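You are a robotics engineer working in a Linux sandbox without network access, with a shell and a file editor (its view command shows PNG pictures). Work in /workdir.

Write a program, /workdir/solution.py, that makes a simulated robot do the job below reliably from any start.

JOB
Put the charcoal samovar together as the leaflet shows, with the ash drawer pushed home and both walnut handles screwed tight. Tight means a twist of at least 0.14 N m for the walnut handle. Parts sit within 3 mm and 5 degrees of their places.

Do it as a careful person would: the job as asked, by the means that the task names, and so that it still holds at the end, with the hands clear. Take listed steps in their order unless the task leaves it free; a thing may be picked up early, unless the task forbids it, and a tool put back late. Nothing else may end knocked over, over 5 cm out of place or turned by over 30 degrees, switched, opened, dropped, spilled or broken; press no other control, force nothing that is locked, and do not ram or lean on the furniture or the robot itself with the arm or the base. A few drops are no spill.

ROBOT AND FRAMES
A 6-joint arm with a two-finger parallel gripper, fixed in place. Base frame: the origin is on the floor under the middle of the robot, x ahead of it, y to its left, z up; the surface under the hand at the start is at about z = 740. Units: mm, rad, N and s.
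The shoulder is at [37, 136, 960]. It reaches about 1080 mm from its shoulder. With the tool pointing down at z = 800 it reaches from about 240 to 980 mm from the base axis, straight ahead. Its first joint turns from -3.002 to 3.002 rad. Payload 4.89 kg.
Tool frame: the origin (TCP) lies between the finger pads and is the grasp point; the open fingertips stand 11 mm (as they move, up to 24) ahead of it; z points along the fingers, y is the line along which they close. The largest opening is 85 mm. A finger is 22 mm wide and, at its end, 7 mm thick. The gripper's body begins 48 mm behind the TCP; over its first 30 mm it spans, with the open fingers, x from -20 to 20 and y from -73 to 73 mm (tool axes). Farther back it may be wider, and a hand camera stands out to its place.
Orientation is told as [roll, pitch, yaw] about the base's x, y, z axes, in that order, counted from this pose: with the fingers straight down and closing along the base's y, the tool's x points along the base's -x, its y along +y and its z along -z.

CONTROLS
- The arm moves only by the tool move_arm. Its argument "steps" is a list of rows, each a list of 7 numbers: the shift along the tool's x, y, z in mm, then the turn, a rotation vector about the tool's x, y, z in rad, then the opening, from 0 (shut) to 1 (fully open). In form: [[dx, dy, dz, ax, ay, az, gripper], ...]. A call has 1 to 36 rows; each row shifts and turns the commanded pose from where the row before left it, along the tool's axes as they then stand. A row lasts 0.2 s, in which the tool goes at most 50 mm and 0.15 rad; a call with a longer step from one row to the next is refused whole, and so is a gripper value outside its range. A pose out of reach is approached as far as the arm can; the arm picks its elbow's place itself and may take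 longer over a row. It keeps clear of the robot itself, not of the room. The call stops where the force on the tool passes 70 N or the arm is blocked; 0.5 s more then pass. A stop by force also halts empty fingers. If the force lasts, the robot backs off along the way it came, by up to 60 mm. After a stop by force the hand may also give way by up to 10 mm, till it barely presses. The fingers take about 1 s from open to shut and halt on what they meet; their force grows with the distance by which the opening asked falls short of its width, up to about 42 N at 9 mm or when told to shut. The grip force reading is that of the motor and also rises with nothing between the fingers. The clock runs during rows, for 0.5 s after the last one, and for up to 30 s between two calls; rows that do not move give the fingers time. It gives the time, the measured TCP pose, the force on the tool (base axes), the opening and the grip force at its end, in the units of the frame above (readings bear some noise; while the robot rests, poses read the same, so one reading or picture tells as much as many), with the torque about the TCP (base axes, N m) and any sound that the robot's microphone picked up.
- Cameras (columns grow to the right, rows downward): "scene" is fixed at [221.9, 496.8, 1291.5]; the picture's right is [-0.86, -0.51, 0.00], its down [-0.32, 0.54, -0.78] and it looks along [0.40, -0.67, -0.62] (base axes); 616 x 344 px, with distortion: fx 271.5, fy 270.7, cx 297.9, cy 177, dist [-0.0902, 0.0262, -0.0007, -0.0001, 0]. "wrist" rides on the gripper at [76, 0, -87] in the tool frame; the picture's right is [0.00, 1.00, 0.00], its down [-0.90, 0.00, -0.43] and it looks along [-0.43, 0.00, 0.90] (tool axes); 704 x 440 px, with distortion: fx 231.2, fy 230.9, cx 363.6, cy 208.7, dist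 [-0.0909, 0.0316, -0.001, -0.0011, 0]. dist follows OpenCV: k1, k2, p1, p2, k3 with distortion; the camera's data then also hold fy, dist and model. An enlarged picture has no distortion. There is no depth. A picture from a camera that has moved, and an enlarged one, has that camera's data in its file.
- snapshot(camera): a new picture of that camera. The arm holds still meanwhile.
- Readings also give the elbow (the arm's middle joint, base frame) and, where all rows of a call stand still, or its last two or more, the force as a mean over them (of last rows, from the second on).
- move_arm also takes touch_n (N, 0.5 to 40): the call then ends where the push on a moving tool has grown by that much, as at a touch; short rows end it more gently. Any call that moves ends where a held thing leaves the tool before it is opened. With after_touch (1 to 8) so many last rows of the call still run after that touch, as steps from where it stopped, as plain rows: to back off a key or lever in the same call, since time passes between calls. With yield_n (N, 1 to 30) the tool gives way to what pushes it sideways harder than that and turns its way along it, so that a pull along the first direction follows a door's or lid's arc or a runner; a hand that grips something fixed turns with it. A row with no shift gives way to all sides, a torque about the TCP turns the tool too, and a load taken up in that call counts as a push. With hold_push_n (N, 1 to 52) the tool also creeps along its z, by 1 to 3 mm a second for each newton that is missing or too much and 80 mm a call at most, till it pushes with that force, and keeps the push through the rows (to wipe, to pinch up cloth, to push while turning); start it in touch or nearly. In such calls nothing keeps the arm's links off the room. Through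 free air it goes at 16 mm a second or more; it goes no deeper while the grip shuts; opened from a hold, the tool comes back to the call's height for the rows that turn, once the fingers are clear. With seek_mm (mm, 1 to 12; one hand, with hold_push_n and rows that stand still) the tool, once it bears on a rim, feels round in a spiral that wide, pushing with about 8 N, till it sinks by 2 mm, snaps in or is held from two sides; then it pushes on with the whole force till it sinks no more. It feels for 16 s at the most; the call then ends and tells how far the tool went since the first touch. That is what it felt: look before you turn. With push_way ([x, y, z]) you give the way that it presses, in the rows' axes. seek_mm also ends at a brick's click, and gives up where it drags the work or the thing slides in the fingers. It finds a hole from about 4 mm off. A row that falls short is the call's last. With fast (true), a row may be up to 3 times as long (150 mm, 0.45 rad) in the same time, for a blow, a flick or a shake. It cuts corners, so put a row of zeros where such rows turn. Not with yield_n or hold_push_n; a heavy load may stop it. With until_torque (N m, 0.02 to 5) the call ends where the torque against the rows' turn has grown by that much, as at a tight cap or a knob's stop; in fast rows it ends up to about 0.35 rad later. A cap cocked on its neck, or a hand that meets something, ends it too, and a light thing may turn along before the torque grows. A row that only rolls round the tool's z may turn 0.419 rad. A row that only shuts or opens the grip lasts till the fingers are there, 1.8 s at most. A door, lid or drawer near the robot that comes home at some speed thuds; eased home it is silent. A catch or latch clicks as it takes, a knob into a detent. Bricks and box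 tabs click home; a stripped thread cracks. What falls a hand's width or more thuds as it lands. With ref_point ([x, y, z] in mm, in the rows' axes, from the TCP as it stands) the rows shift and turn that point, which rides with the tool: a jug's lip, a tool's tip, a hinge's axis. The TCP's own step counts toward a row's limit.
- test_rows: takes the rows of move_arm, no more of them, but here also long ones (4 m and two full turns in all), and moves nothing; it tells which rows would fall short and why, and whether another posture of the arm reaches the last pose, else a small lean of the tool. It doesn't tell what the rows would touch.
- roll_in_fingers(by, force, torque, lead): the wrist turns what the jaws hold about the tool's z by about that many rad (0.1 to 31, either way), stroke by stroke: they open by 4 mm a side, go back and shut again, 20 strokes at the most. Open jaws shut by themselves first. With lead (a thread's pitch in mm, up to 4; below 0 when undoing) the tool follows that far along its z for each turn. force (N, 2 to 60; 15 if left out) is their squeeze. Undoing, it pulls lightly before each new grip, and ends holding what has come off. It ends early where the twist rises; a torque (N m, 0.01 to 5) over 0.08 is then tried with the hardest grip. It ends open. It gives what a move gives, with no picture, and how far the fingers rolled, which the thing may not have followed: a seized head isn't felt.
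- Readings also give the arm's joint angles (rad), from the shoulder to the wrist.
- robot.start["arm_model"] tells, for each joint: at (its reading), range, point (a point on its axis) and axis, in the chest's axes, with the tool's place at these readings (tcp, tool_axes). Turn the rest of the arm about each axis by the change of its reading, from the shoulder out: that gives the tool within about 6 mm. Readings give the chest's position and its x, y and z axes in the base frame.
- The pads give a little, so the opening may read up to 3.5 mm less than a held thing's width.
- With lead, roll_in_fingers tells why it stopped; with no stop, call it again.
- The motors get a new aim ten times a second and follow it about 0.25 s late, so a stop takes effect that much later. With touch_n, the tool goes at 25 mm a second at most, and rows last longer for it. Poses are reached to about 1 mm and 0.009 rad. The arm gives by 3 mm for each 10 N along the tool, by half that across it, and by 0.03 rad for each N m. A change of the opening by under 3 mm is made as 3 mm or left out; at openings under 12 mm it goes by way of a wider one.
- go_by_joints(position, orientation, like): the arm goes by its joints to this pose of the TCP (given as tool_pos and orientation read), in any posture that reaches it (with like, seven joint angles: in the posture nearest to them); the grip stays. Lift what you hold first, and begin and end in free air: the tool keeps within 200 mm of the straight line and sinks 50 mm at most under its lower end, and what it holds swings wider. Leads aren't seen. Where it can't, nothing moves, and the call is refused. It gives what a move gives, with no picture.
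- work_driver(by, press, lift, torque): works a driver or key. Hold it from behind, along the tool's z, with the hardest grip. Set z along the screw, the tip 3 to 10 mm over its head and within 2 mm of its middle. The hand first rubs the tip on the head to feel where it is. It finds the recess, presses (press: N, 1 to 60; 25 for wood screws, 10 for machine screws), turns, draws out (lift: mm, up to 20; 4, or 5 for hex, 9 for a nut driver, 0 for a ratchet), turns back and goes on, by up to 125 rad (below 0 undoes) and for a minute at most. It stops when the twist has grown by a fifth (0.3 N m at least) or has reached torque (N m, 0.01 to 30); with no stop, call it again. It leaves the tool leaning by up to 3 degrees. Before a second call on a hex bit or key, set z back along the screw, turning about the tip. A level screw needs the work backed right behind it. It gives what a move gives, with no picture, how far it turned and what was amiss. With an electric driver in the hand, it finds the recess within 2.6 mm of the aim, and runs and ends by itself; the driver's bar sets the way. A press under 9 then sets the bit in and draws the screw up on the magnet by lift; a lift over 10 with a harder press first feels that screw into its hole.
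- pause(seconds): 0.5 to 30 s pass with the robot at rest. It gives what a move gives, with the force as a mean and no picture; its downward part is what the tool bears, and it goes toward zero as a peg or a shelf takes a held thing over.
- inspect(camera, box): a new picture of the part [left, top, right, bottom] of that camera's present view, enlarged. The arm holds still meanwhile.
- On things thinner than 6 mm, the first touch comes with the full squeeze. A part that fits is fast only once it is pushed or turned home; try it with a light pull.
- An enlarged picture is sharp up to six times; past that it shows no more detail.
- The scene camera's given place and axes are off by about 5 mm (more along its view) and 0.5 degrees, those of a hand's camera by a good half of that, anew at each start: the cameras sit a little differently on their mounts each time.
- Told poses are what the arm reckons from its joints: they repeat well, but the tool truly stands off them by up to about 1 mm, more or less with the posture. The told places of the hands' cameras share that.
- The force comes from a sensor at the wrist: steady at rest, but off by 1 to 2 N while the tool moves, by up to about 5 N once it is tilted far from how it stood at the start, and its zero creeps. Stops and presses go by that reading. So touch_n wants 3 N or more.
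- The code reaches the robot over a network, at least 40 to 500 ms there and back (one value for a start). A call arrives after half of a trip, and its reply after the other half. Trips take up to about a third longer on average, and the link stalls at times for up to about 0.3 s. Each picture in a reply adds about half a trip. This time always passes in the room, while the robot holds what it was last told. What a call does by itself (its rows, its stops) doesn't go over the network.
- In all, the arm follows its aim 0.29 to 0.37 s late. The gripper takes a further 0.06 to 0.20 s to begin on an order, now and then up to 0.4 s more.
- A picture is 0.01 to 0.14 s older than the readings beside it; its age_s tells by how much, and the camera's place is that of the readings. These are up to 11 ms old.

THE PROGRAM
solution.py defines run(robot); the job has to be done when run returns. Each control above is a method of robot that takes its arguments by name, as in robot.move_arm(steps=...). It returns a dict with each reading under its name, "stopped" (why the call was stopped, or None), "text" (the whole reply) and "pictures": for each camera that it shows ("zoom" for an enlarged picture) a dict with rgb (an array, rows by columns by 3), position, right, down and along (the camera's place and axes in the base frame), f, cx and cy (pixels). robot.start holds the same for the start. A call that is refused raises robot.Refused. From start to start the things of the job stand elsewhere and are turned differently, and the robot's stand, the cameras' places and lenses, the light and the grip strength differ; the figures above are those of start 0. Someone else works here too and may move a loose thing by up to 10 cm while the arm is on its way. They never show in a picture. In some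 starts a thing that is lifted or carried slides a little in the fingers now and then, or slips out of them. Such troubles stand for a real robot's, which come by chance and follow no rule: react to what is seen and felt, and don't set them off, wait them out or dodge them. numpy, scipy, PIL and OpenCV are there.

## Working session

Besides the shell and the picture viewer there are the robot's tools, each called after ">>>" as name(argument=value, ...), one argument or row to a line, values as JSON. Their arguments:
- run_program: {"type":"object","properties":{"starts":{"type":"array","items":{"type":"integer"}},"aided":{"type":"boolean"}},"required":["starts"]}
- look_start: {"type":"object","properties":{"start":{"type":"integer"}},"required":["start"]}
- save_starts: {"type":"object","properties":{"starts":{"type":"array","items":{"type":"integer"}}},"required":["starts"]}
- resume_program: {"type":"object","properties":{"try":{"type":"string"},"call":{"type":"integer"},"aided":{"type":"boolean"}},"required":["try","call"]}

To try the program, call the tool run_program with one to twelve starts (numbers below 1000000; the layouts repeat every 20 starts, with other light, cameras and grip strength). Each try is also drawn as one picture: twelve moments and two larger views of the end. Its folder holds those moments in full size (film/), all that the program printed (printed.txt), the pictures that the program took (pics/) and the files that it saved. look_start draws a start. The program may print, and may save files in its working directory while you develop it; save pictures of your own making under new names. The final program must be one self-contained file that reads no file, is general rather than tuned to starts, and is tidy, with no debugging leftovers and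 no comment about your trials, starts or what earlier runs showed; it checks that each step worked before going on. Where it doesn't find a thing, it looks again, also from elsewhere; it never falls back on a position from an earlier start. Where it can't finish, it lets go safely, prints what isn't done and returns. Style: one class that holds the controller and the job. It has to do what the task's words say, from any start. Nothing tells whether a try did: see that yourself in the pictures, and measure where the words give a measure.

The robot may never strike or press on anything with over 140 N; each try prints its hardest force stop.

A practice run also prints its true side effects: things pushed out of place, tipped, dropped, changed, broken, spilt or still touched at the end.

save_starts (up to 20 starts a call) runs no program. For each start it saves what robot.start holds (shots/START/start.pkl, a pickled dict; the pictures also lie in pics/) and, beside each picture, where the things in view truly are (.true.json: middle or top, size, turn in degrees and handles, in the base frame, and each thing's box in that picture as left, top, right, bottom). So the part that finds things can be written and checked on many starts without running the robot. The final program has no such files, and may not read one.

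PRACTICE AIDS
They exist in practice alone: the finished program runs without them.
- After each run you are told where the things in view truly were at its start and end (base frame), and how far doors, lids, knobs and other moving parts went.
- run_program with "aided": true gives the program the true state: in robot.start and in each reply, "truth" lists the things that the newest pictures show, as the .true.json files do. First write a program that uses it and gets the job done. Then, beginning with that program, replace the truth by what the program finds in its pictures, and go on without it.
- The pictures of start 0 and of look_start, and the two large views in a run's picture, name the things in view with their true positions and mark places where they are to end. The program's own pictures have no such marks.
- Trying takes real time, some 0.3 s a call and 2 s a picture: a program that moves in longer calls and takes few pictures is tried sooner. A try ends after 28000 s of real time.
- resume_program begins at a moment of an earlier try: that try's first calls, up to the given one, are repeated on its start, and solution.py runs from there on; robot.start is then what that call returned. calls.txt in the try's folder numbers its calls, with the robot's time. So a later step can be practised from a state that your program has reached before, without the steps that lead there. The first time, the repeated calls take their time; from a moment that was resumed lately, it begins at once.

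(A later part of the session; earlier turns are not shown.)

```bash
cd /workdir && sed -n 18,76p src/b_vis.py
```

```text
    return TABLE_COLOUR / np.exp(np.median(wood, 0)) if len(wood) > 1000 else np.ones(3)


def make_view(picture, camera, gains, screens):
    """A picture with its camera's pose and with the things that may hide others in it."""
    image = cv2.GaussianBlur(np.float32(picture['rgb'] * gains), (0, 0), 0.8)
    return SimpleNamespace(image=image, camera=camera, focal=picture['f'], screens=screens,
                           centre=np.array([picture['cx'], picture['cy']]),
                           size=np.array(image.shape[1::-1]),
                           edges=edge_maps(vivid(image)), colours=material_maps(image))


def material_maps(image):
    """For each material, how much likelier it is at each pixel than bare table or tray."""
    def shade(rgb):
        return np.log(np.reshape(rgb, (-1, 3)) + 10.0) @ [[12.5, 0, 1.1], [-12.5, 9, 1.1],
                                                          [0, -9, 1.1]]

    shades = shade(image)
    odds = np.array([np.exp(np.float32(cdist(shade(colours), shades, 'sqeuclidean')) / -2).mean(0)
                     for colours in PALETTE.values()]).reshape(-1, *image.shape[:2])
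    # Table and tray are likely only where much of them is near.
    odds[:2] *= [0.03 + 1.5 * cv2.blur(share, (101, 101))
                 for share in odds[:2] / (odds.sum(0) + 1e-4)]
    shares = odds / (odds.sum(0) + 1e-4)
    maps = shares - shares[0] - shares[1]
    maps[1] += shares[1]
    return maps


def vivid(image):
    """The picture with more contrast in its dark parts and between its hues."""
    shades = 150 * np.log(image + 40)
    return 3 * shades - 2 * shades.mean(2, keepdims=True)


def edge_maps(image):
    """How clear an edge runs through each pixel, for eight directions."""
    gx, gy = (cv2.Sobel(image, cv2.CV_32F, *d) / 4 for d in ((1, 0), (0, 1)))
    xx, xy, yy = (np.sum(a * b, 2) for a, b in ((gx, gx), (gx, gy), (gy, gy)))
    total = xx + yy + 1e-3
    strength = total / (total + 16 ** 2)
    maps = []
    for a in np.arange(8) * PI / 8:
        c, s = float(np.cos(a)), float(np.sin(a))
        maps.append(strength * ((c * c * xx + 2 * c * s * xy + s * s * yy) / total) ** 4)
    return np.array(maps)


def by_warmth(view):
    """The view with only its warm and cold hues, in which shadows and glints make no edges."""
    warmth = np.log((view.image[..., :1] + 5) / (view.image[..., 2:] + 5)).clip(0, 0.4)
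    image = np.repeat(150 * warmth, 3, axis=2)
    return SimpleNamespace(**{**vars(view), 'image': image, 'edges': edge_maps(image)})


def pixels(view, points):
    """Pixels of points that are given in the camera's axes."""
    return points[..., :2] / np.maximum(points[..., 2:], 1) * view.focal + view.centre
```

```bash
cd /workdir && cat src/c_job.py src/d_arm.py
```

```text
# ---------------------------------------------------------------------------------------------
# The leaflet, and the ways to hold each part
# ---------------------------------------------------------------------------------------------

def leaflet_step(kind, seat, way_in, leans=(-0.35, 0, 0.35), sits_on=None):
    """seat is the part's pose in the samovar's axes; way_in are its offsets from the seat on
    the way there; leans are the hand's least, best and greatest lean against the part."""
    return SimpleNamespace(kind=kind, seat=seat, way_in=np.array(way_in, float), leans=leans,
                           sits_on=sits_on, part=None)


LEAFLET = [
    ('ash drawer', spin(PI / 4) @ pose((-41.2, 0, 12.4)), [(-106, 0, 0.6), (-68, 0, 0.6)],
     (-0.65, -0.47, -0.3)),
    ('drip bowl', pose((-126, 0, 12)), [(-50, 0, 12), (0, 0, 10)], (-0.8, -0.63, -0.45)),
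    ('tap key', pose((-96, 0, 75.5)), [(0, 0, 31)], (-0.87, -0.16, 0.35)),
    ('walnut handle', pose((0, -108, 118)), [(0, 0, 19)], (-0.01, 0, 0.01)),
    ('walnut handle', pose((0, 108, 118)), [(0, 0, 19)], (-0.01, 0, 0.01)),
    ('fire pipe', pose((0, 0, 62)), [(0, 0, 38)]),
    ('tank lid', pose((0, 0, 144)), [(0, 0, 63)], (-0.2, 0, 0.2), 'fire pipe'),
    ('pierced crown', pose((0, 0, 186)), [(0, 0, 21)], (-0.35, 0, 0.35), 'fire pipe'),
    ('teapot', pose((0, 0, 213)), [(0, 0, 25)], (-0.35, 0, 0.35), 'pierced crown'),
    ('teapot lid', pose((0, 0, 275.5)), [(0, 0, 15)], (-0.35, 0, 0.35), 'teapot'),
]

# Where the pads may meet a part (they close along that pose's y), its width there, and how far
# behind the fingertips. A part is put on the samovar by the first of its sites.
SITES = {
    'ash drawer': [(pose((-49, 0, 12)), 16, 6), (pose((22, 0, 12)), 26, 6),
                   (pose((22, 0, 9.5), (PI / 2, 0, 0)), 19, 8)],
    'drip bowl': [(pose((0, 0, 20)), 56, 6)],
    'tap key': [(pose((0, 0, 40)), 32, 9), (pose((0, 0, 40), (0, 0, PI / 2)), 6, 9),
                (pose((0, 0, 27.6), (PI / 2, 0, 0)), 55, 5),
                *((pose((0, 0, z), (0, 0, k * PI / 4)), 10, 5) for z in (3, 10) for k in range(4))],
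    'walnut handle': [(pose((0, 0, 30)), 27, 9)],
    'fire pipe': [(pose((0, 0, 122)), 36, 10), (pose((0, 0, 75)), 36, 10)],
    'tank lid': [(pose((0, 0, 34)), 52, 9)],
    'pierced crown': [(pose((0, 0, 27)), 60, 8)],
    'teapot': [(pose((0, 0, 62)), 52, 6)],
    'teapot lid': [(pose((0, 0, 24)), 16, 6)],
}

OPEN = 85                    # the widest opening
STEEPEST = 0.87              # the tool's greatest tilt when it takes a part
FLATTEST = 1.27              # and when it puts one down
BACK = pose((0, 0, -50))     # from a grip to where the hand waits before it
RESTING = ((0,), (PI / 2,))  # the tilts at which parts mostly rest, and those after a fall
FALLEN = RESTING + ((0.45, 0.95), (2.1, 2.6), (PI,))
SIDES = ((0, -0.3), (0.8, -0.3), (-0.8, -0.3), (0, 0.1), (0.4, -0.6))  # yaws and leans for looks
TALLEST = 140                # no loose part stands higher
STUD_TOUCH = 6               # how high above its seat a handle meets the thread
TIGHT = 0.2                  # N m, with a margin over what the job asks for a handle


def new_thing(kind, at=None, state='missing'):
    """state is 'missing' (its pose, if any, is only a hint), 'loose', 'held' or 'seated'."""
    return SimpleNamespace(kind=kind, model=model_of(kind), pose=at, state=state, views=[],
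                           taken_at=None, tight=False)


def middle_of(thing):
    return apply(thing.pose, thing.model.middle)


def corners_of(thing):
    return apply(thing.pose, thing.model.corners)


def spins_of(kind):
    """The turns about a part's own axis at which it can be gripped."""
    count = 24 if kind in ROUND or kind == 'teapot' else 2
    return wrap(np.arange(count) * 2 * PI / count)


def alike_poses(kind, P):
    """All poses in which a part looks and serves as it does at P."""
    return [P @ spin(a) for a in spins_of(kind)] if kind in ROUND or kind == 'tap key' else [P]


def nearest_alike(kind, goal, P):
    """Of the poses that are as good as goal, the one that takes the least turn from P."""
    if kind in ROUND:
        nearest = swing(P[:3, 2], goal[:3, 2]) @ P
        nearest[:3, 3] = goal[:3, 3]
        return nearest
    return min(alike_poses(kind, goal), key=lambda Q: norm(turn_of(Q @ inv(P))))


def tidied(kind, P):
    """The same lie of a round thing, told so that its y is level and the pipe's z points up."""
    if kind == 'fire pipe' and P[2, 2] < 0:
        P = P @ about(model_of(kind).middle, pose(turn=(0, PI, 0)))
    if kind not in ROUND:
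        return P
    heading = np.arctan2(P[1, 2], P[0, 2]) if tilt_of(P) > 0.01 else 0
    return pose(P[:3, 3], (0, 0, heading)) @ pose(turn=(0, tilt_of(P), 0))


def grips_for(part, sites, leans, lean_cost=1.5):
    """The grips on a part that the hand can take from above; the natural ones cost least."""
    least, best, greatest = leans
    grips = []
    for (site, width, depth), turn, lean in product(sites, spins_of(part.kind),
                                                    np.arange(-20, 20) * PI / 20):
        hold = site @ pointing(turn, lean)
        tilt = PI - tilt_of(part.pose @ hold)
        if not least <= lean <= greatest or tilt > STEEPEST:
            continue
        base = (0.3 * abs(course_of(part.pose @ hold)[3]) + lean_cost * abs(lean - best)
                + 4 * abs((part.pose @ hold)[2, 1]))
        asides = (0, -4, 4, -7.5, 7.5) if greatest > (0.1 if tilt > 0.3 else 1) else (0,)
        for aside, deep, play in product(asides, (depth, 3.5), (22, 13, 7)):
            grips.append(SimpleNamespace(
                tool=hold @ pose((aside, 0, deep - tip_reach(width))), point=site[:3, 3],
                width=width, opening=min(width + play, OPEN),
                cost=base + 0.1 * abs(aside) + 0.15 * (depth - deep) + 25 / play ** 2))
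    return grips


def course_of(T):
    """A tool pose as position, yaw and the two components of its tilt."""
    tilt = swing(-UP, T[:3, 2])
    level = inv(tilt) @ T
    return np.r_[T[:3, 3], np.arctan2(-level[0, 1], level[1, 1]), turn_of(tilt)[:2]]


def hand_clearance(gap, T, points):
    """How far the hand at T stays from the nearest of the points; below zero where they meet."""
    hand = hand_of(int(round(gap)))
    into = hand.into_boxes @ inv(T)
    outside = np.abs(points @ into[:, :3, :3].transpose(0, 2, 1) + into[:, None, :3, 3])
    outside -= hand.halves[:, None]
    return np.min(norm(outside.clip(0), axis=2) + outside.max(2).clip(max=0), initial=99)


class SamovarBuilder:
    """Drives the arm and does the job. A step that goes wrong raises RuntimeError."""

    def __init__(self, robot):
        self.robot = robot
        self.reading = robot.start
        self.aim = self.tool                  # the commanded pose
        self.opening = OPEN                   # the commanded opening
        self.links = {key: np.array(value) for key, value in robot.start['arm_model'].items()}
        self.chest = frame_of(robot.start['chest position'], robot.start['chest axes'])
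        self.lens = robot.start['pictures']['wrist']
        self.mount = inv(self.tool) @ camera_of(self.lens)
        self.mount_error = np.eye(4)
        self.gains = None
        self.table = TABLE_HEIGHT
        self.steps = [leaflet_step(*line) for line in LEAFLET]
        self.samovar = new_thing('samovar')
        self.trays = [new_thing('tray'), new_thing('tray')]
        self.holder = new_thing('key holder')
        self.parts = [new_thing(step.kind) for step in self.steps]
        self.held = None                      # the part in the fingers
        self.grip = None                      # how it was gripped
        self.in_hand = None                   # its pose in the tool's axes
        self.way_out = []                     # tool poses that lead it away from its seat
        self.tried = []                       # tool poses at which a grip has been tried

    # ----- moving ----------------------------------------------------------------------------

    @property
    def tool(self):
        turn = Rotation.from_euler('xyz', self.reading['orientation']).as_rotvec()
        return pose(self.reading['tool_pos'], turn) @ pointing(0)

    def take_reply(self, reply, aim=None):
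        """Note a call's readings; aim is where its rows led, if the arm is still on its way."""
        self.reading = reply
        self.aim = self.tool if aim is None or reply['stopped'] else aim
        part = self.held
        if part is None:
            return
        part.pose = self.tool @ self.in_hand
        if reply['finger_gap'] < self.grip.width - 6 or 'left the' in str(reply['stopped']):
            turn = pose(-part.pose[:3, 3]) @ part.pose
            self.held, part.state, part.views = None, 'missing', []
            part.pose = self.rested_at(part, turn, middle_of(part))
            raise RuntimeError(f'the {part.kind} slipped')

    def move(self, goals, pace=20.0, touch=None):
        """Go straight from pose to pose, pace mm a row; a pose given twice makes a rest.

        With touch (N) the move ends where the tool meets something, and tells if it did."""
        top_at = self.height_map(self.table, self.held)
        if self.arm_room(goals[-1], top_at) < min(self.arm_room(self.aim, top_at) - 2, -5):
            raise RuntimeError('there is no room for the arm')
        way = [self.aim]
        for goal in goals + goals[-1:]:
            start = way[-1]
            shift, turn = goal[:3, 3] - start[:3, 3], turn_of(inv(start) @ goal)
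            count = int(max(norm(shift) / pace, norm(turn) / 0.14)) + 1
            way += [pose(shift * k / count) @ start @ pose(turn=turn * k / count)
                    for k in range(1, count + 1)]
        options = {'touch_n': touch} if touch else {}
        for first in range(0, len(way) - 1, 36):
            leg = way[first:first + 37]
            rows = [np.r_[T[:3, 3], turn_of(T), self.opening / OPEN].tolist()
                    for T in inv(leg[:-1]) @ leg[1:]]
            self.take_reply(self.robot.move_arm(steps=rows, **options),
                            leg[-1] if first + 37 < len(way) else None)
            if self.reading['stopped'] and touch:
                return True
            if self.reading['stopped']:
                raise RuntimeError(f"the arm stopped: {self.reading['stopped']}")
        return False

    def feel_way(self, goals, touch=8):
        """A slow move through a narrow place, which must not meet anything."""
        if self.move(goals, pace=5, touch=touch):
            raise RuntimeError('something is in the way')

    def set_opening(self, gap):
        self.opening = min(gap, OPEN)
        self.move([self.aim])

    def arm_at(self, joints):
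        """The tool's pose, and the points and axes of the joints, at these joint angles."""
        T, points, axes = self.chest, [], []
        for point, axis, angle in zip(self.links['point'], self.links['axis'],
                                      joints - self.links['at']):
            points.append(apply(T, point))
            axes.append(T[:3, :3] @ axis)
            T = T @ about(point, pose(turn=axis * angle))
        tool = T @ frame_of(self.links['tcp'], self.links['tool_axes'])
        return tool, np.array(points), np.array(axes)

    def joints_for(self, T):
        """The joint angles that put the tool at T, or None where that is out of easy reach."""
        joints = self.links['at'].copy()
        here, there = self.links['tcp'], apply(inv(self.chest), T[:3, 3])
        joints[0] += np.arctan2(there[1], there[0]) - np.arctan2(here[1], here[0])
        joints[6] = wrap(joints[0] - course_of(T)[3])
        for _ in range(14):
            now, points, axes = self.arm_at(joints)
            miss = np.r_[T[:3, 3] - now[:3, 3], 300 * turn_of(T @ inv(now))]
            if norm(miss) < 2:
                low, high = np.delete(self.links['range'], 2, 0).T
                turning = np.delete(joints, 2)
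                return joints if np.all((turning > low + 0.08) & (turning < high - 0.08)) else None
            slopes = np.r_[np.cross(axes, now[:3, 3] - points).T, 300 * axes.T]
            change = np.linalg.lstsq(slopes, miss, rcond=None)[0]
            joints += change / max(1, 2.5 * np.abs(change).max())
        return None

    def arm_room(self, T, top_at):
        """How far the arm's wrist stays above all things, with the tool at T."""
        joints = self.joints_for(T)
        if joints is None:
            return np.inf
        points = self.arm_at(joints)[1]
        chain = np.array([points[3] * 0.3 + points[4] * 0.7, points[4], points[5],
                          apply(T, (0, 0, -240))])
        middles = np.concatenate([chain, (chain[1:] + chain[:-1]) / 2])
        ball = lathe([(0, -64), (45, -45), (64, 0)], sides=8).reshape(-1, 3)
        underside = (middles[:, None] + ball).reshape(-1, 3)
        return np.min(underside[:, 2] - top_at(underside))

    def moving_points(self):
        """Points on the hand and on what it holds, in the tool's axes."""
        hand = hand_of(self.grip.width if self.held else OPEN).whole
        points = np.r_[hand.corners, hand.cloud[::16]]
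        if self.held:
            return np.r_[points, apply(self.in_hand, self.held.model.cloud[::3])]
        return np.r_[points, hand_of(0).whole.corners]

    def draw_clear(self):
        """Bring a part that is held low out from under the samovar's tank, tap or arms."""
        outward = (middle_of(self.held) - self.samovar.pose[:3, 3]) * (1, 1, 0)
        if norm(outward) > 200 or self.height_over_floor(corners_of(self.held)) > 10:
            return
        cloud = self.samovar.model.cloud
        overhang = cKDTree(apply(self.samovar.pose, cloud[cloud[:, 2] > 50]))
        rising = apply(self.aim, self.moving_points())[::2] + np.mgrid[8:130:5][:, None, None] * UP
        for distance in range(0, 100, 10):
            shift = outward / norm(outward) * distance
            if np.isinf(overhang.query(rising + shift, distance_upper_bound=4)[0]).all():
                break
        if distance:
            self.feel_way([pose(6 * UP) @ self.aim, pose(6 * UP + shift) @ self.aim], 12)

    def travel(self, goal):
        """Bring the tool to a pose: up, over all that stands between, and gently down."""
        joints = self.joints_for(goal)
        if joints is None:
            raise RuntimeError('a place is out of reach')
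        if self.held:
            self.draw_clear()
        ends = np.array([course_of(self.aim), course_of(goal)])
        for end, angles in zip(ends, (self.reading['joint angles'], joints)):
            end[3] += 2 * PI * round((angles[0] - angles[6] - end[3]) / (2 * PI))
        change = ends[1] - ends[0]
        pace = 26 if self.held else 44
        count = int(max(norm(change[:2]) / (0.7 * pace), norm(change[3:]) / 0.13)) + 2
        course = np.linspace(*ends, count)
        if self.held:
            # Go round the open tank, where a part that slipped would be lost.
            outward = course[:, :2] - self.samovar.pose[:2, 3]
            radii = norm(outward, axis=1, keepdims=True) + 0.01
            course[:, :2] += outward * (min(105, radii[[0, -1]].min()) / radii - 1).clip(0)
        way = [pose(c[:3], (*c[4:], 0)) @ pointing(c[3]) for c in course]

        # The empty hand keeps above the tallest part, wherever that may have been put.
        top_at = self.height_map(self.table + (0 if self.held else TALLEST), self.held)
        moving, heights = self.moving_points(), []
        for T in way:
            points = apply(T, moving)
            room = min(np.min(points[:, 2] - top_at(points)), self.arm_room(T, top_at))
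            heights.append(T[2, 3] + max(20 - room, 0))
        heights = np.array(heights)
        apart = np.abs(np.arange(count) - np.arange(count)[:, None])
        heights = np.max(heights - 0.7 * pace * (apart - 1).clip(0), 1)
        heights = np.minimum(np.maximum.accumulate(heights),
                             np.maximum.accumulate(heights[::-1])[::-1])
        way = [pose((0, 0, height - T[2, 3])) @ T for T, height in zip(way, heights)]
        self.move(way[:1] * 2 + way + way[-1:] * 3, pace)
        if norm(self.tool[:3, 3] - way[-1][:3, 3]) > 8:
            raise RuntimeError('the arm fell short')
        if norm(self.tool[:3, 3] - goal[:3, 3]) > 1.5:
            self.feel_way([goal])

    # ----- what stands on the table ------------------------------------------------------------

    def solids(self):
        """All things that have been seen; a missing one counts where it last was."""
        return [thing for thing in (self.samovar, self.holder, *self.trays, *self.parts)
                if thing.pose is not None]

    def floor_at(self, points):
        """The height of the table, tray or base plate under the points."""
        points = np.asarray(points)
        floor = np.full(points.shape[:-1], self.table)
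        for thing in (*self.trays, self.samovar):
            if thing.state != 'missing':
                plate = SHAPES[thing.kind][0][1]
                local = apply(inv(thing.pose), points)[..., :2]
                over = (local > plate.min((0, 1))[:2]) & (local < plate.max((0, 1))[:2])
                floor = np.where(over.all(-1), self.table + FLOORS[thing.kind], floor)
        return floor

    def obstacles(self, but):
        """Points on all things but one, without the floors of the trays."""
        clouds = [np.zeros((0, 3))]
        for thing in self.solids():
            cloud = thing.model.cloud
            if thing.kind == 'tray':
                cloud = cloud[(np.abs(cloud) > thing.model.corners.max(0) - 8)[:, :2].any(1)]
            if thing is not but:
                clouds.append(apply(thing.pose, cloud))
        return np.concatenate(clouds)

    def height_over_floor(self, points):
        return np.min(points[:, 2] - self.floor_at(points))

    def height_map(self, least, but):
        """A function that tells the height of the tallest thing within 20 mm of given points."""
        def cells(points):
            return tuple(((points[:, :2] + 1500) / 5).astype(int).clip(0, 599).T)

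        points = self.obstacles(but)
        tops = np.full((600, 600), least, np.float32)
        if self.samovar.pose is not None:
            # Behind the samovar, where the leaflet leans, the hand has to keep high.
            behind = np.arange(-1500, 1500, 5)[:, None] - self.samovar.pose[0, 3] - 135
            tops = np.maximum(tops, np.float32(self.table + np.minimum(3 * behind, 280)))
        np.maximum.at(tops, cells(points), np.float32(points[:, 2]))
        tops = cv2.dilate(tops, cv2.getStructuringElement(cv2.MORPH_ELLIPSE, (9, 9)))
        return lambda points: tops[cells(points)]
```

```bash
cd /workdir && cat src/e_see.py
```

```text
    # ----- looking -----------------------------------------------------------------------------

    def picture(self, points):
        """An enlarged picture from the hand's camera that takes in the given points."""
        lens = self.lens
        rays = apply(inv(self.tool @ self.mount), points)
        rays = (rays / rays[:, 2:].clip(1)).clip((-1.7, -1.1, 1), (1.7, 1.1, 1))
        matrix = np.array([[lens['f'], 0, lens['cx']], [0, lens['f'], lens['cy']], [0, 0, 1]])
        uv = cv2.projectPoints(rays, np.zeros(3), np.zeros(3), matrix,
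                               np.array(lens.get('dist', np.zeros(5)), float))[0][:, 0]
        size = np.array(lens['rgb'].shape[1::-1])
        low, high = uv.min(0).clip(0, size), uv.max(0).clip(0, size)
        half = size / 2 * np.max((high - low + 8) / size).clip(0.2, 1)
        middle = np.clip((low + high) / 2, half, size - half)
        frame = np.r_[middle - half, middle + half].round().astype(int).tolist()
        picture = self.robot.inspect(camera='wrist', box=frame)['pictures']['zoom']
        if self.gains is None:
            self.gains = colour_gains(picture['rgb'])
        hand = SimpleNamespace(kind='hand', state='known', pose=self.tool,
                               model=hand_of(int(round(self.reading['finger_gap']))).in_view)
        screens = [hand] + [thing for thing in self.solids()
                            if thing.state != 'missing' and thing.kind != 'tray']
        return make_view(picture, camera_of(picture) @ self.mount_error, self.gains, screens)

    def look_at(self, point, distance, radius, yaw=0.0, lean=-0.3, aside=0.0):
        """A picture of the surroundings of a point, taken clear of the fingers."""
        ray = np.array([-0.17, 0, 0.985])
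        top_at = self.height_map(self.table + TALLEST, self.held)
        for turn, more in product((yaw, yaw / 2), (0, -0.25, 0.25, -0.5)):
            T = (pose(point + (0, aside, 0)) @ pointing(turn, lean + more)
                 @ pose(-distance * ray - self.mount[:3, 3]))
            points = apply(T, self.moving_points())
            back = -T[:3, :3] @ ray
            T = pose(back / back[2] * max(np.max(top_at(points) + 21 - points[:, 2]), 0)) @ T
            if self.joints_for(T) is not None and self.arm_room(T, top_at) > 5:
                if not self.held:
                    self.opening = OPEN
                self.travel(T)
                return self.picture(point + lathe([(radius, 0)], sides=12)[0] @ T[:3, :3].T)
        raise RuntimeError('a place cannot be looked at')

    def search(self, views, things, tilt_sets, perch=None):
        """Look for those of the things that are missing; every one of the pictures must agree.

        A perch is a set of points, all at one height, on the samovar itself."""
        share = 0.25 if perch is None else 1
        floor_at = self.floor_at if perch is None else lambda point: perch[0, 2]
        colours = [unclaimed(view, share) for view in views]

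        def fits(trial):
            return [judge(view, trial, maps) for view, maps in zip(views, colours)]

        found = []
        for kind in sorted({thing.kind for thing in things if thing.state == 'missing'}):
            poses = [thing.pose for thing in things
                     if thing.kind == kind and thing.state == 'missing' and thing.pose is not None]
            for tilts in tilt_sets:
                poses += candidates(views[-1], colours[-1], kind, tilts, floor_at, perch)
            for trial in (new_thing(kind, P) for P in poses):
                if all(fit.shown > 0.5 for fit in fits(trial)):
                    trial.views = views
                    self.measure(trial)
                    evidence = sum(slide(view, maps, trial.model, trial.pose,
                                         screen_triangles(view), 0)[0]
                                   for view, maps in zip(views, colours))
                    found.append((evidence * (1.1 if self.stands(trial) else 1), trial))
        for _, trial in sorted(found, key=lambda entry: -entry[0]):
            apart = [(999 if thing.pose is None else norm(middle_of(thing) - middle_of(trial)),
                      thing) for thing in things if thing.kind == trial.kind]
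            missing = [entry for entry in apart if entry[1].state == 'missing']
            taken = any(gap < thing.model.radius and thing.state != 'missing'
                        for gap, thing in apart)
            if missing and not taken and convince(fits(trial)):
                thing = min(missing, key=lambda entry: entry[0])[1]
                thing.pose, thing.state = tidied(trial.kind, trial.pose), 'loose'
                thing.views = views
                if thing.kind != 'tray':
                    for view in views:
                        view.screens.append(thing)
                    colours = [unclaimed(view, share) for view in views]

    def stands(self, thing):
        origin = thing.pose[:3, 3]
        return tilt_of(thing.pose) < 0.08 and abs(origin[2] - self.floor_at(origin)) < 4

    def measure(self, thing):
        """Refine a loose thing's pose from its pictures, and let it rest on its floor."""
        if self.height_over_floor(corners_of(thing)) > 15 and len(thing.views) > 1:
            thing.pose = refit(thing, thing.views, PERCHED, (12, 8, 6, 4, 2))
        if not self.stands(thing):
            thing.pose = refit(thing, thing.views, LYING, (4, 2, 1.2, 1))
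        if self.stands(thing):
            thing.pose = thing.pose @ swing(UP, thing.pose[2, :3])
        over = self.height_over_floor(corners_of(thing))
        if thing.kind == 'samovar':
            over = thing.pose[2, 3] - self.table
        thing.pose = pose((0, 0, -over if -5 < over < 4 else 0)) @ thing.pose
        thing.pose = refit(thing, thing.views[-1:], STANDING, (4, 2, 1.2, 1))

    def review(self, views, wanted):
        """Bring the places of the loose parts up to date with the last of the pictures."""
        view = views[-1]
        for part in [part for part in self.parts if part.state == 'loose']:
            sight = view.camera[:3, 3] - middle_of(part)
            plain = norm(sight) < 400 and angle_between(sight, UP) < 1
            least = 0.25 if part.kind == wanted else 0.8 if plain else np.inf
            if judge(view, part, view.colours).shown < least:
                continue
            before = part.pose
            part.views = part.views[-1:] + [view]
            self.measure(part)
            if not agrees(judge(view, part, view.colours)):
                part.pose, part.state, part.views = before, 'missing', []
                for other in views:
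                    other.screens = [thing for thing in other.screens if thing is not part]
        if norm(view.camera[:3, 3] - views[0].camera[:3, 3]) > 50:
            self.search(views, [part for part in self.parts if part.kind == wanted], FALLEN)
            self.search(views, [part for part in self.parts if part.kind != wanted], RESTING)

    def perches(self, kind):
        """Where a fallen part may lie on the samovar: on its top, at its seat or on its plate."""
        covered = any(part.kind == 'tank lid' and part.state == 'seated' for part in self.parts)
        seat = next(step.seat[:3, 3] for step in self.steps if step.kind == kind)
        top = np.r_[np.zeros((1, 3)), lathe([(42, 0)], sides=6)[0]] + UP * (155 if covered else 64)
        plate = [(x, y, 12) for x, y in product((-130, -80), (-45, 0, 45))]
        return [apply(self.samovar.pose, points) for points in (top, [seat + 5 * UP], plate)]

    def find(self, kind):
        """A loose part of that kind, just seen and known from two sides."""
        fellows = [part for part in self.parts if part.kind == kind]

        def likeliest():
            return min((p for p in fellows if p.state != 'seated'),
                       key=lambda p: (p.state != 'loose', 9 if p.pose is None else tilt_of(p.pose)))

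        part = likeliest()
        spots = [self.samovar.pose[:3, 3] + (x, y, 0)
                 for x, y in product((-260, -70, 140), (-460, -230, 0, 230, 460))]
        place = spots[2] if part.pose is None else middle_of(part)
        spots.sort(key=lambda spot: norm(spot - place))
        on_samovar = middle_of(self.samovar) + 40 * UP
        for spot in [place, on_samovar] + spots:
            views = []
            for side in SIDES if spot is place or spot is on_samovar else SIDES[1:3]:
                try:
                    view = (self.look_at(middle_of(part), 270, 105, *side)
                            if part.state == 'loose' else self.look_at(spot, 350, 170, *side))
                except RuntimeError as trouble:
                    print(f'Looking for the {kind}: {trouble}.')
                    continue
                views = views[-1:] + [view]
                self.review(views, kind)
                for perch in self.perches(kind) if spot is on_samovar and len(views) > 1 else ():
                    self.search(views, fellows, FALLEN, perch)
                part = likeliest()
                if part.state == 'loose' and len(part.views) > 1 and part.views[-1] is view:
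                    return part
        raise LookupError(f'the {kind} is nowhere to be seen')

    def shift_samovar(self, P):
        """Take a new pose for the samovar; what sits on it goes along."""
        for part in self.parts:
            if part.state == 'seated':
                part.pose = P @ inv(self.samovar.pose) @ part.pose
        self.samovar.pose = P

    def find_samovar(self, centre, others=()):
        """Look over the table from high up till the samovar, and the other things, are seen."""
        before, self.samovar.state = self.samovar.pose, 'missing'
        things = [self.samovar, *others]
        for dx, dy in ((0, 0), (-70, -300), (-70, 300), (130, 0), (130, -300), (130, 300),
                       (-170, 0)):
            try:
                view = self.look_at(np.r_[centre[:2] + (dx, dy), self.table], 500, 280, lean=0)
            except RuntimeError as trouble:
                print(f'Looking for the samovar: {trouble}.')
                continue
            view.screens = [thing for thing in view.screens if thing.state != 'seated']
            self.search([view], things, RESTING[:1])
            if all(thing.state != 'missing' for thing in things):
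                break
        if self.samovar.state == 'missing':
            raise LookupError('the samovar is nowhere to be seen')
        if before is not None:
            found, self.samovar.pose = self.samovar.pose, before
            self.shift_samovar(found)

    @staticmethod
    def measure_tray(tray, views):
        """Refine a tray's pose; it is nearly square, so a quarter turn is tried as well."""
        views = [by_warmth(view) for view in views]
        trials = [new_thing('tray', tray.pose @ spin(turn)) for turn in (0, PI / 2)]
        for trial in trials:
            trial.pose = refit(trial, views, STANDING, (25, 20, 15, 10, 6, 3, 2))
        tray.pose = max(trials, key=lambda trial: sum(judge(view, trial, view.colours).edges
                                                      for view in views)).pose

    def calibrate(self):
        """Find how the camera truly sits on the hand, from views of the samovar all round."""
        samovar = self.samovar
        views = [self.look_at(middle_of(samovar), distance, 135, *side)
                 for distance, *side in ((260, 0, 0, -220), (250, -1.3, -0.3), (230, 0, -0.9),
                                         (250, 1.3, -0.3), (260, 0, 0, 220))]
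        start = samovar.pose

        def placed(x):
            return start @ pose(x[6:9], (0, 0, x[9]))

        def placing(x):
            return [inv(view.camera @ pose(x[:3], x[3:6]) @ pose(play[:3], play[3:])) @ placed(x)
                    for view, play in zip(views, x[10:].reshape(-1, 6))]

        spreads = ([3] * 3 + [0.006] * 3 + [10, 10, 0.6, 0.05]
                   + ([0.3] * 3 + [0.0006] * 3) * len(views))
        x = adjust([(view, samovar.model, screen_triangles(view, samovar)) for view in views],
                   placing, spreads, (16, 8, 4, 2, 1.5, 1, 1, 1), 700)
        samovar.pose, error = placed(x), pose(x[:3], x[3:6])
        for view in views:
            view.camera = view.camera @ error
        if min(judge(view, samovar, view.colours).edges for view in views) < 0.5:
            return False
        self.mount_error = self.mount_error @ error
        self.table = samovar.pose[2, 3]
        return True

    def survey(self):
        """Find the samovar, the trays and the parts on them."""
        for _ in range(3):
            self.find_samovar(np.array([610.0, 0.0]), self.trays)
            if self.calibrate():
                break
        else:
            raise LookupError('the samovar cannot be made out')
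        trays = sorted((tray for tray in self.trays if tray.pose is not None),
                       key=lambda tray: -tray.pose[1, 3])
        for yaws, tray in product(((0.6, -0.6), (-0.2, 1.1), (0.2, -1.1)), trays):
            if any(part.state == 'missing' for part in self.parts):
                views = [self.look_at(middle_of(tray), 380, 185, yaw) for yaw in yaws]
                tray.pose[2, 3] = self.table
                self.measure_tray(tray, views)
                self.search(views, self.parts, RESTING)
```

```bash
cd /workdir && cat src/f_do.py
```

```text
    # ----- choosing grips ----------------------------------------------------------------------

    def rater(self, part):
        """A function that rates a pose of the hand round a part: low is good, inf won't do."""
        others = self.obstacles(part)
        top_at = self.height_map(self.table, part)

        def rate(grip, T, offsets=()):
            for gap in (grip.width, grip.opening):
                if self.height_over_floor(apply(T, hand_of(gap).whole.corners)) < 1.2:
                    return np.inf
            near = others[norm(others - apply(T, (0, 0, -60)), axis=1) < 190]
            near = near[norm(apply(inv(T), near) * (0.8, 1, 0.5) - (16, 0, -35), axis=1) < 125]
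            room = 99
            way = [pose(offset) @ T for offset in offsets]
            poses = [(grip.opening, T), (grip.width, T), (grip.opening, T @ pose((0, 0, -25))),
                     (grip.opening, T @ BACK)] + [(grip.width, at) for at in way]
            for gap, at in poses:
                room = min(room, hand_clearance(gap, at, near))
                if room < 1.5:
                    return np.inf
            stops = (T @ BACK, T, *way)
            if any(self.joints_for(at) is None for at in (*stops, pose(70 * UP) @ T)):
                return np.inf
            arm_room = min(self.arm_room(at, top_at) for at in stops)
            if arm_room < 5:
                return np.inf
            tries = sum(norm(B[:3, 3] - T[:3, 3]) < 15 and norm(turn_of(inv(B) @ T)) < 0.4
                        for B in self.tried)
            return (3 * max(1 - room / 10, 0) ** 2 + max(1 - arm_room / 50, 0) ** 2
                    + 0.6 * tries ** 2)

        return rate

    def choose_grip(self, part, grips, rate_goal):
        """The best grip that suits both the part's place and a goal that rate_goal offers."""
        rate = self.rater(part)
        best, lowest = None, np.inf
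        for grip in sorted(grips, key=lambda grip: grip.cost):
            if grip.cost >= lowest - 0.25:
                break
            cost = grip.cost + rate(grip, part.pose @ grip.tool)
            if cost >= lowest or hand_clearance(grip.width + 5, grip.tool, part.model.cloud) < 0:
                continue
            room = hand_clearance(grip.opening, grip.tool, part.model.cloud)
            if room < 2.5:
                continue
            more, grip.goal = rate_goal(grip, rate)
            cost += more + 3 * max(1 - room / 10, 0) ** 2
            if cost < lowest:
                best, lowest = grip, cost
        return best

    @staticmethod
    def best_goal(grip, rate, goals, offsets=()):
        """Of (cost, pose) goals for a part, the one that is best with the hand counted in."""
        goals = [(cost + 0.5 * abs(course_of(P @ grip.tool)[3]), P) for cost, P in goals]
        best = (np.inf, None)
        for cost, P in sorted(goals, key=lambda goal: goal[0]):
            if cost >= best[0]:
                break
            best = min(best, (cost + rate(grip, P @ grip.tool, offsets), P), key=lambda g: g[0])
        return best

    def grip_for_seat(self, part, step):
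        """A grip with which the part can go straight to its seat, or None."""
        seat = self.samovar.pose @ step.seat
        goals = [(0, P) for P in alike_poses(part.kind, seat)]
        offsets = step.way_in @ seat[:3, :3].T
        return self.choose_grip(part, grips_for(part, SITES[part.kind][:1], step.leans),
                                lambda grip, rate: self.best_goal(grip, rate, goals, offsets))

    def free_spots(self, part):
        """The roomiest places on the trays for a part, as (cost, point)."""
        here = middle_of(part)
        grid = np.array([(x, y, 4) for x, y in product(range(-90, 91, 15), repeat=2)])
        spots = np.concatenate([apply(tray.pose, grid) for tray in self.trays
                                if tray.pose is not None] + [[here]])
        room = cKDTree(self.obstacles(part)[:, :2]).query(spots[:, :2])[0] - part.model.radius
        costs = np.maximum(1 - room / 45, 0) ** 2 + norm(spots[:, :2] - here[:2], axis=1) / 500
        chosen = []
        for k in np.argsort(costs):
            if len(chosen) < 3 and all(norm(spots[k] - spot) > 50 for _, spot in chosen):
                chosen.append((costs[k], spots[k]))
        return chosen

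    def rested_at(self, part, turn, spot):
        """A part's pose when it is turned so and just touches the floor at a spot."""
        corners = apply(turn, part.model.corners)
        middle = apply(turn, part.model.middle)
        return pose((*(spot[:2] - middle[:2]), self.floor_at(spot) - corners[:, 2].min())) @ turn

    def grip_for_turning(self, part, step):
        """A grip that brings a part nearer to standing free, or the key to lying flat."""
        spots = self.free_spots(part)
        others = cKDTree(self.obstacles(part))
        axis = UP
        if part.kind == 'tap key':
            axis = np.array([np.copysign(1, part.pose[2, 0]), 0, 0])
        tilt = angle_between(part.pose[:3, :3] @ axis, UP)
        rights_itself = part.kind not in ('fire pipe', 'walnut handle')
        aims = [0] + [aim for aim in (0.7, 1.05) if rights_itself and tilt > aim + 0.3]
        aims += [PI / 2] * int(tilt > 1.8) + [tilt]

        def unhandy(P):
            """How far a part is turned from the way in which it is best taken up again."""
            if tilt_of(P) > 0.1:
                return abs(np.arctan2(P[1, 2], -P[0, 2]))
            seat = self.samovar.pose @ step.seat
            return 0 if part.kind in ROUND else angle_between(P[:3, 0], seat[:3, 0])

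        def has_room(P):
            points = apply(P, part.model.corners[::3])
            return np.isinf(others.query(points, distance_upper_bound=7)[0]).all()

        def rate_goal(grip, rate):
            level = pointing(0) @ inv(grip.tool)
            level[:3, 3] = 0
            now = angle_between(level[:3, :3] @ axis, UP)
            turn = swing(level[:3, :3] @ axis, UP, 1 - aim / max(now, 1e-6)) @ level
            goals = [(cost + drop / 8 + unhandy(spin(yaw) @ turn),
                      pose((0, 0, drop)) @ self.rested_at(part, spin(yaw) @ turn, spot))
                     for (cost, spot), yaw, drop in
                     product(spots, np.arange(8) * PI / 4, (0, 8, 16) if aim else (0,))]
            return self.best_goal(grip, rate, [(cost, P) for cost, P in goals if has_room(P)])

        for aim in aims:
            grips = grips_for(part, SITES[part.kind][::-1], (-PI, 0, PI), lean_cost=0)
            for grip in grips:
                tilt_after = abs(angle_between(-grip.tool[:3, 2], axis) - aim)
                grip.cost += (PI - tilt_of(part.pose @ grip.tool)) ** 2
                grip.cost += tilt_after ** 2 if tilt_after < FLATTEST else np.inf
            grip = self.choose_grip(part, grips, rate_goal)
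            if grip:
                return grip
        return None

    def stroke_for(self, part):
        """Where the shut fingers can press on a hemmed-in part, and a shift that frees it."""
        others = self.obstacles(part)
        others = others[norm(others - middle_of(part), axis=1) < 250]
        tree = cKDTree(others)
        cloud = apply(part.pose, part.model.cloud)
        tops = cloud[part.model.cloud_normals @ part.pose[2, :3] > 0.8]
        shifts = lathe([(45, 0)], sides=16)[0]
        rooms = [[tree.query(cloud[::3] + shift * share)[0].min() for share in (0.15, 0.3, 0.6, 1)]
                 for shift in shifts]
        strokes = [(0.3 * norm(top - tops.mean(0)) + 2 * abs(yaw) - np.minimum(room, 20).mean(),
                    top, yaw, shift) for shift, room in zip(shifts, rooms)
                   for top in tops[::len(tops) // 25 + 1] for yaw in np.arange(-3, 4) * PI / 6]
        for _, top, yaw, shift in sorted(strokes, key=lambda stroke: stroke[0]):
            T = pose(top + UP * tip_reach(0)) @ pointing(yaw)
            tried = any(norm(B - T) < 6 for B in self.tried)
            if (not tried and hand_clearance(0, T, cloud) > -1.5 and self.joints_for(T) is not None
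                    and all(hand_clearance(0, pose(shift * share) @ T, others) > 2
                            for share in (0, 0.3, 0.6, 1))):
                return T, shift
        raise RuntimeError(f'there is no room to get at the {part.kind}')

    # ----- handling parts ----------------------------------------------------------------------

    def picture_of(self, part, margin):
        """A picture of a part and its surroundings from where the hand is."""
        return self.picture(middle_of(part) + (part.model.radius + margin) * SIX_WAYS)

    def pick(self, part, grip):
        """Look once more from close by, and take the part."""
        planned = part.pose
        self.opening = grip.opening
        self.tried.append(planned @ grip.tool)
        self.travel(planned @ grip.tool @ BACK)
        self.review([self.picture_of(part, 25)], part.kind)
        if part.state != 'loose':
            raise RuntimeError(f'the {part.kind} is no longer there')
        part.pose = nearest_alike(part.kind, part.pose, planned)
        T = part.pose @ grip.tool
        change = inv(planned @ grip.tool) @ T
        if norm(change[:3, 3]) > 10 or norm(turn_of(change)) > 0.25:
            raise RuntimeError(f'the {part.kind} lies otherwise than it seemed')
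        T[2, 3] += max(1.2 - self.height_over_floor(apply(T, hand_of(grip.width).whole.corners)), 0)
        self.move([T @ BACK, T @ pose((0, 0, -35))], pace=10)
        self.move([T], pace=5, touch=6)
        if norm(self.tool[:3, 3] - T[:3, 3]) < 3:
            self.set_opening(0)
        if not -4 < self.reading['finger_gap'] - grip.width < 3:
            self.set_opening(grip.opening)
            self.move([self.aim @ BACK], pace=8)
            part.state = 'missing'
            raise RuntimeError(f'the fingers missed the {part.kind}')
        if part.kind == 'tap key' and self.stands(part):
            self.holder.pose, self.holder.state = part.pose, 'loose'
        self.in_hand = inv(self.tool) @ part.pose
        self.in_hand[1, 3] -= apply(self.in_hand, grip.point)[1]
        self.held, self.grip, self.way_out, part.state = part, grip, [], 'held'
        if part.taken_at is None or self.height_over_floor(corners_of(part)) < 4:
            part.taken_at = part.pose

    def draw_out(self, part):
        """Press lightly on a part that cannot be gripped, and draw it into the open."""
        T, shift = self.stroke_for(part)
        self.tried.append(T)
        self.opening = 0
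        self.travel(T @ BACK)
        self.move([pose(-5 * UP) @ T], pace=3, touch=3)
        if self.tool[2, 3] < T[2, 3] + 4:
            row = [*(self.tool[:3, :3].T @ shift / 15), 0, 0, 0, 0]
            self.take_reply(self.robot.move_arm(steps=[row] * 15, hold_push_n=4))
            part.pose, part.state = pose(shift) @ part.pose, 'missing'
        self.move([self.aim @ BACK], pace=8)

    def measure_in_hand(self, view):
        """See how the held part sits in the fingers, where it may have slid or swung."""
        part, tool = self.held, self.tool
        expected = part.pose
        spreads = (1.5, 0.3, 1.0, 0.01, 0.05, 0.06 if part.kind == 'teapot' else 0.01)

        def fitted(start):
            part.pose = start
            part.pose = refit(part, [view], spreads, (4, 2, 1, 0.7, 0.7), tool)
            return judge(view, part, view.colours).edges, part.pose

        edges, best = fitted(expected)
        if edges < 0.62:
            pivot, screens = apply(expected, self.grip.point), screen_triangles(view, part)
            trials = [pose(tool[:3, 2] * slid) @ about(pivot, pose(turn=tool[:3, 1] * swung))
                      @ expected for slid, swung in product((0, 5, 10), np.arange(-5, 6) * 0.1)]
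            other = fitted(max(
                trials, key=lambda P: slide(view, view.colours, part.model, P, screens, 2)[0]))
            if other[0] > edges + 0.04:
                edges, best = other
        part.pose = best if edges > 0.35 else expected
        self.in_hand = inv(tool) @ part.pose
        if edges <= 0.35:
            raise RuntimeError(f'the {part.kind} sits askew in the fingers')

    def tool_for(self, goal):
        """The tool pose that brings the held part to a goal."""
        return nearest_alike(self.held.kind, goal, self.held.pose) @ inv(self.in_hand)

    def release(self):
        """Open the fingers and draw the hand straight back."""
        part, self.held = self.held, None
        part.state, part.views = 'loose', []
        self.set_opening(self.grip.opening)
        self.move([self.aim @ BACK] * 2, pace=8)

    def set_down(self, goal):
        """Put the held part down on a free place."""
        above = pose((0, 0, 22))
        self.travel(above @ goal @ inv(self.in_hand))
        self.measure_in_hand(self.picture(corners_of(self.held)))
        T = self.tool_for(goal)
        self.move([above @ T], pace=8)
        self.move([pose((0, 0, -4)) @ T], pace=3, touch=4)
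        self.release()

    def give_up_hold(self):
        """After a mishap: put back what is still in the fingers, or else set it down below."""
        try:
            if self.held:
                self.feel_way(self.way_out or [pose(10 * UP) @ self.aim], 15)
                self.travel(pose(30 * UP) @ self.tool_for(self.held.taken_at))
        except (RuntimeError, self.robot.Refused) as trouble:
            print(f'No way back: {trouble}.')
        try:
            if self.held:
                height = self.height_over_floor(corners_of(self.held))
                self.move([pose(-(height + 5) * UP) @ self.aim], pace=4, touch=4)
                self.release()
        except RuntimeError as trouble:
            print(f'While letting go: {trouble}.')

    def seat_of(self, step):
        """Where a part belongs, going by the part that it sits on."""
        seat = self.samovar.pose @ step.seat
        for below in self.parts:
            if below.kind == step.sits_on and below.state == 'seated':
                level = (seat[2, 3] - below.pose[2, 3]) / below.pose[2, 2]
                seat[:2, 3] = apply(below.pose, (0, 0, level))[:2]
        return seat

    def off_seat(self, part, step):
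        """How far a part is from its place, as a shift and a turn."""
        off = inv(nearest_alike(part.kind, self.samovar.pose @ step.seat, part.pose)) @ part.pose
        return norm(off[:3, 3]), norm(turn_of(off))

    def check_samovar(self, view, least_shift):
        """Refine the samovar's pose from a picture; tells whether it is where it should be."""
        samovar, before = self.samovar, self.samovar.pose
        samovar.pose = refit(samovar, [view], (3, 3, 0.2, 0.001, 0.001, 0.02), (5, 2, 1.2, 1, 1))
        fit = judge(view, samovar, view.colours)
        found, samovar.pose = samovar.pose, before
        if fit.shown > 0.1 and fit.edges < 0.45:
            return False
        if fit.shown > 0.1 and norm(found[:3, 3] - before[:3, 3]) >= least_shift:
            self.shift_samovar(found)
        return True

    def line_up(self, step):
        """Hold the part before its seat, true to what the camera shows of both."""
        part = self.held
        for _ in range(4):
            seat = self.seat_of(step)
            view = self.picture(np.r_[corners_of(part),
                                      seat[:3, 3] + SIX_WAYS * (70, 70, 0)])
            self.measure_in_hand(view)
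            if not self.check_samovar(view, 1.3 if step.sits_on else 0):
                return False
            T = pose(seat[:3, :3] @ step.way_in[-1]) @ self.tool_for(self.seat_of(step))
            change = inv(self.tool) @ T
            self.feel_way([T])
            if norm(change[:3, 3]) < 3 and norm(turn_of(change)) < 0.04:
                break
        return True

    def push_home(self, step, depth_left):
        """Push the held part in till depth_left remains, feeling round where it catches."""
        seat, length = self.seat_of(step), norm(step.way_in[-1])
        way = -seat[:3, :3] @ step.way_in[-1] / length
        slack = max(2.5, 0.12 * length)
        idle = np.array(self.reading['contact_force'])

        def short():
            return (seat[:3, 3] - self.held.pose[:3, 3]) @ way - depth_left

        def press(force):
            self.move([pose(way * (max(short(), 0) + slack + 3)) @ self.aim], pace=3, touch=force)
            return short() < slack

        for force in (5, 10, 10, 10, 10):
            if not press(force):
                push = self.reading['contact_force'] - idle
                aside = push - way * (push @ way)
                self.move([pose(0.6 * aside / max(norm(aside), 1.5)) @ self.aim])
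            elif force > 5 or depth_left:
                return True
        if short() < length - 16:
            return False
        self.take_reply(self.robot.move_arm(steps=[[0] * 7] * 4, hold_push_n=10, seek_mm=4,
                                            push_way=(self.tool[:3, :3].T @ way).tolist()))
        return press(5)

    def centre(self, step):
        """Shift a part of the stack onto the samovar's axis, so that the plays do not add up."""
        for _ in range(3):
            off = (self.samovar.pose @ step.seat - self.held.pose)[:3, 3] * (1, 1, 0)
            if norm(off) < 0.7:
                break
            self.move([pose(2 * UP) @ self.aim, pose(2 * UP + off) @ self.aim], pace=2, touch=6)
            self.move([pose(-6 * UP) @ self.aim], pace=2, touch=4)

    def screw_tight(self):
        """Turn the held handle down its stud till it takes the twist."""
        part, self.held = self.held, None
        for _ in range(6):
            self.take_reply(self.robot.roll_in_fingers(by=31, force=15, torque=TIGHT, lead=1.0))
            if self.reading['stopped']:
                break
        part.tight = 'rose to the torque' in str(self.reading['stopped'])
        self.held, self.grip.opening = part, self.reading['finger_gap']

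    def insert(self, step):
        """Carry the held part to its seat and push it in, a handle as far as the thread."""
        part = self.held
        screwed = part.kind == 'walnut handle'
        goal = inv(self.samovar.pose) @ self.grip.goal
        for _ in range(3):
            way = [self.samovar.pose @ pose(offset) @ goal @ inv(self.in_hand)
                   for offset in step.way_in @ step.seat[:3, :3].T]
            off = apply(inv(self.samovar.pose @ step.seat), part.pose[:3, 3])
            if norm(off - np.linspace(0, step.way_in[-1], 15), axis=1).min() < 8:
                self.feel_way(way[::-1], 20)
            raised = [pose(2.5 * UP) @ T for T in way]
            self.travel(raised[0])
            self.way_out = way[::-1]
            if len(way) > 1:
                self.feel_way(raised[1:])
            if not self.line_up(step):
                self.move(self.way_out, pace=8)
                self.way_out = []
                self.find_samovar(self.samovar.pose[:3, 3])
            elif screwed and (norm(self.in_hand[:2, 3]) > 2 or tilt_of(self.in_hand) < PI - 0.05):
                raise RuntimeError('the handle does not sit on the axis of the hand')
            elif self.push_home(step, STUD_TOUCH if screwed else 0):
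                return
        raise RuntimeError(f'the {part.kind} does not go in')

    def put_on(self, step):
        """Fit the held part, let go and look how it sits."""
        part = self.held
        screwed = part.kind == 'walnut handle'
        if not screwed or self.off_seat(part, step)[0] > STUD_TOUCH + 1.5:
            self.insert(step)
        if screwed:
            self.screw_tight()
        if step.sits_on:
            self.centre(step)
        self.release()
        view = self.picture_of(part, 50)
        self.check_samovar(view, 1.3)
        part.pose = nearest_alike(part.kind, self.seat_of(step), part.pose)
        shifts = (5, 5, 0.2) if part.kind == 'ash drawer' else (2, 2, 1)
        part.pose = refit(part, [view], (*shifts, 0.015, 0.015, 0.05), (5, 3, 2, 1.2, 1))
        return agrees(judge(view, part, view.colours))

    # ----- the job -----------------------------------------------------------------------------

    def sits(self, part, step):
        shift, turn = self.off_seat(part, step)
        return shift < 2.8 and turn < 0.05 and (part.tight or part.kind != 'walnut handle')

    def try_step(self, step):
        """Fit a part, or turn it where it cannot be taken as it lies. Gives it once it sits."""
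        part = self.find(step.kind)
        if self.sits(part, step):
            return part
        grip = self.grip_for_seat(part, step)
        if grip:
            self.pick(part, grip)
            return part if self.put_on(step) and self.sits(part, step) else None
        grip = self.grip_for_turning(part, step)
        if grip:
            self.pick(part, grip)
            self.set_down(grip.goal)
        else:
            self.draw_out(part)
        return None

    def do_step(self, step):
        for _ in range(10):
            try:
                step.part = self.try_step(step)
            except (RuntimeError, self.robot.Refused) as trouble:
                print(f'Once more: {trouble}.')
                self.give_up_hold()
            if step.part:
                step.part.state = 'seated'
                return
        raise LookupError(f'the {step.kind} could not be fitted')

    def look_over(self):
        """View the work from both sides; a part that neither view bears out is to do again."""
        views = [self.look_at(middle_of(self.samovar) + 70 * UP, 380, 190, yaw, -0.75)
                 for yaw in (-0.5, 0.5)]
        for step in self.steps:
            fits = [judge(view, step.part, view.colours) for view in views]
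            if min(fit.shown for fit in fits) > 0.4 and not any(map(agrees, fits)):
                step.part.state, step.part = 'missing', None

    def run(self):
        try:
            self.survey()
            for _ in range(2):
                undone = [step for step in self.steps if step.part is None]
                for step in undone:
                    self.do_step(step)
                if undone:
                    self.look_over()
        except (LookupError, RuntimeError, self.robot.Refused) as trouble:
            print(f'Stopped: {trouble}.')
            self.give_up_hold()
        left = [step.kind for step in self.steps if step.part is None]
        print('Not done: ' + ', '.join(left) + '.' if left else 'The samovar is put together.')


def run(robot):
    SamovarBuilder(robot).run()
```

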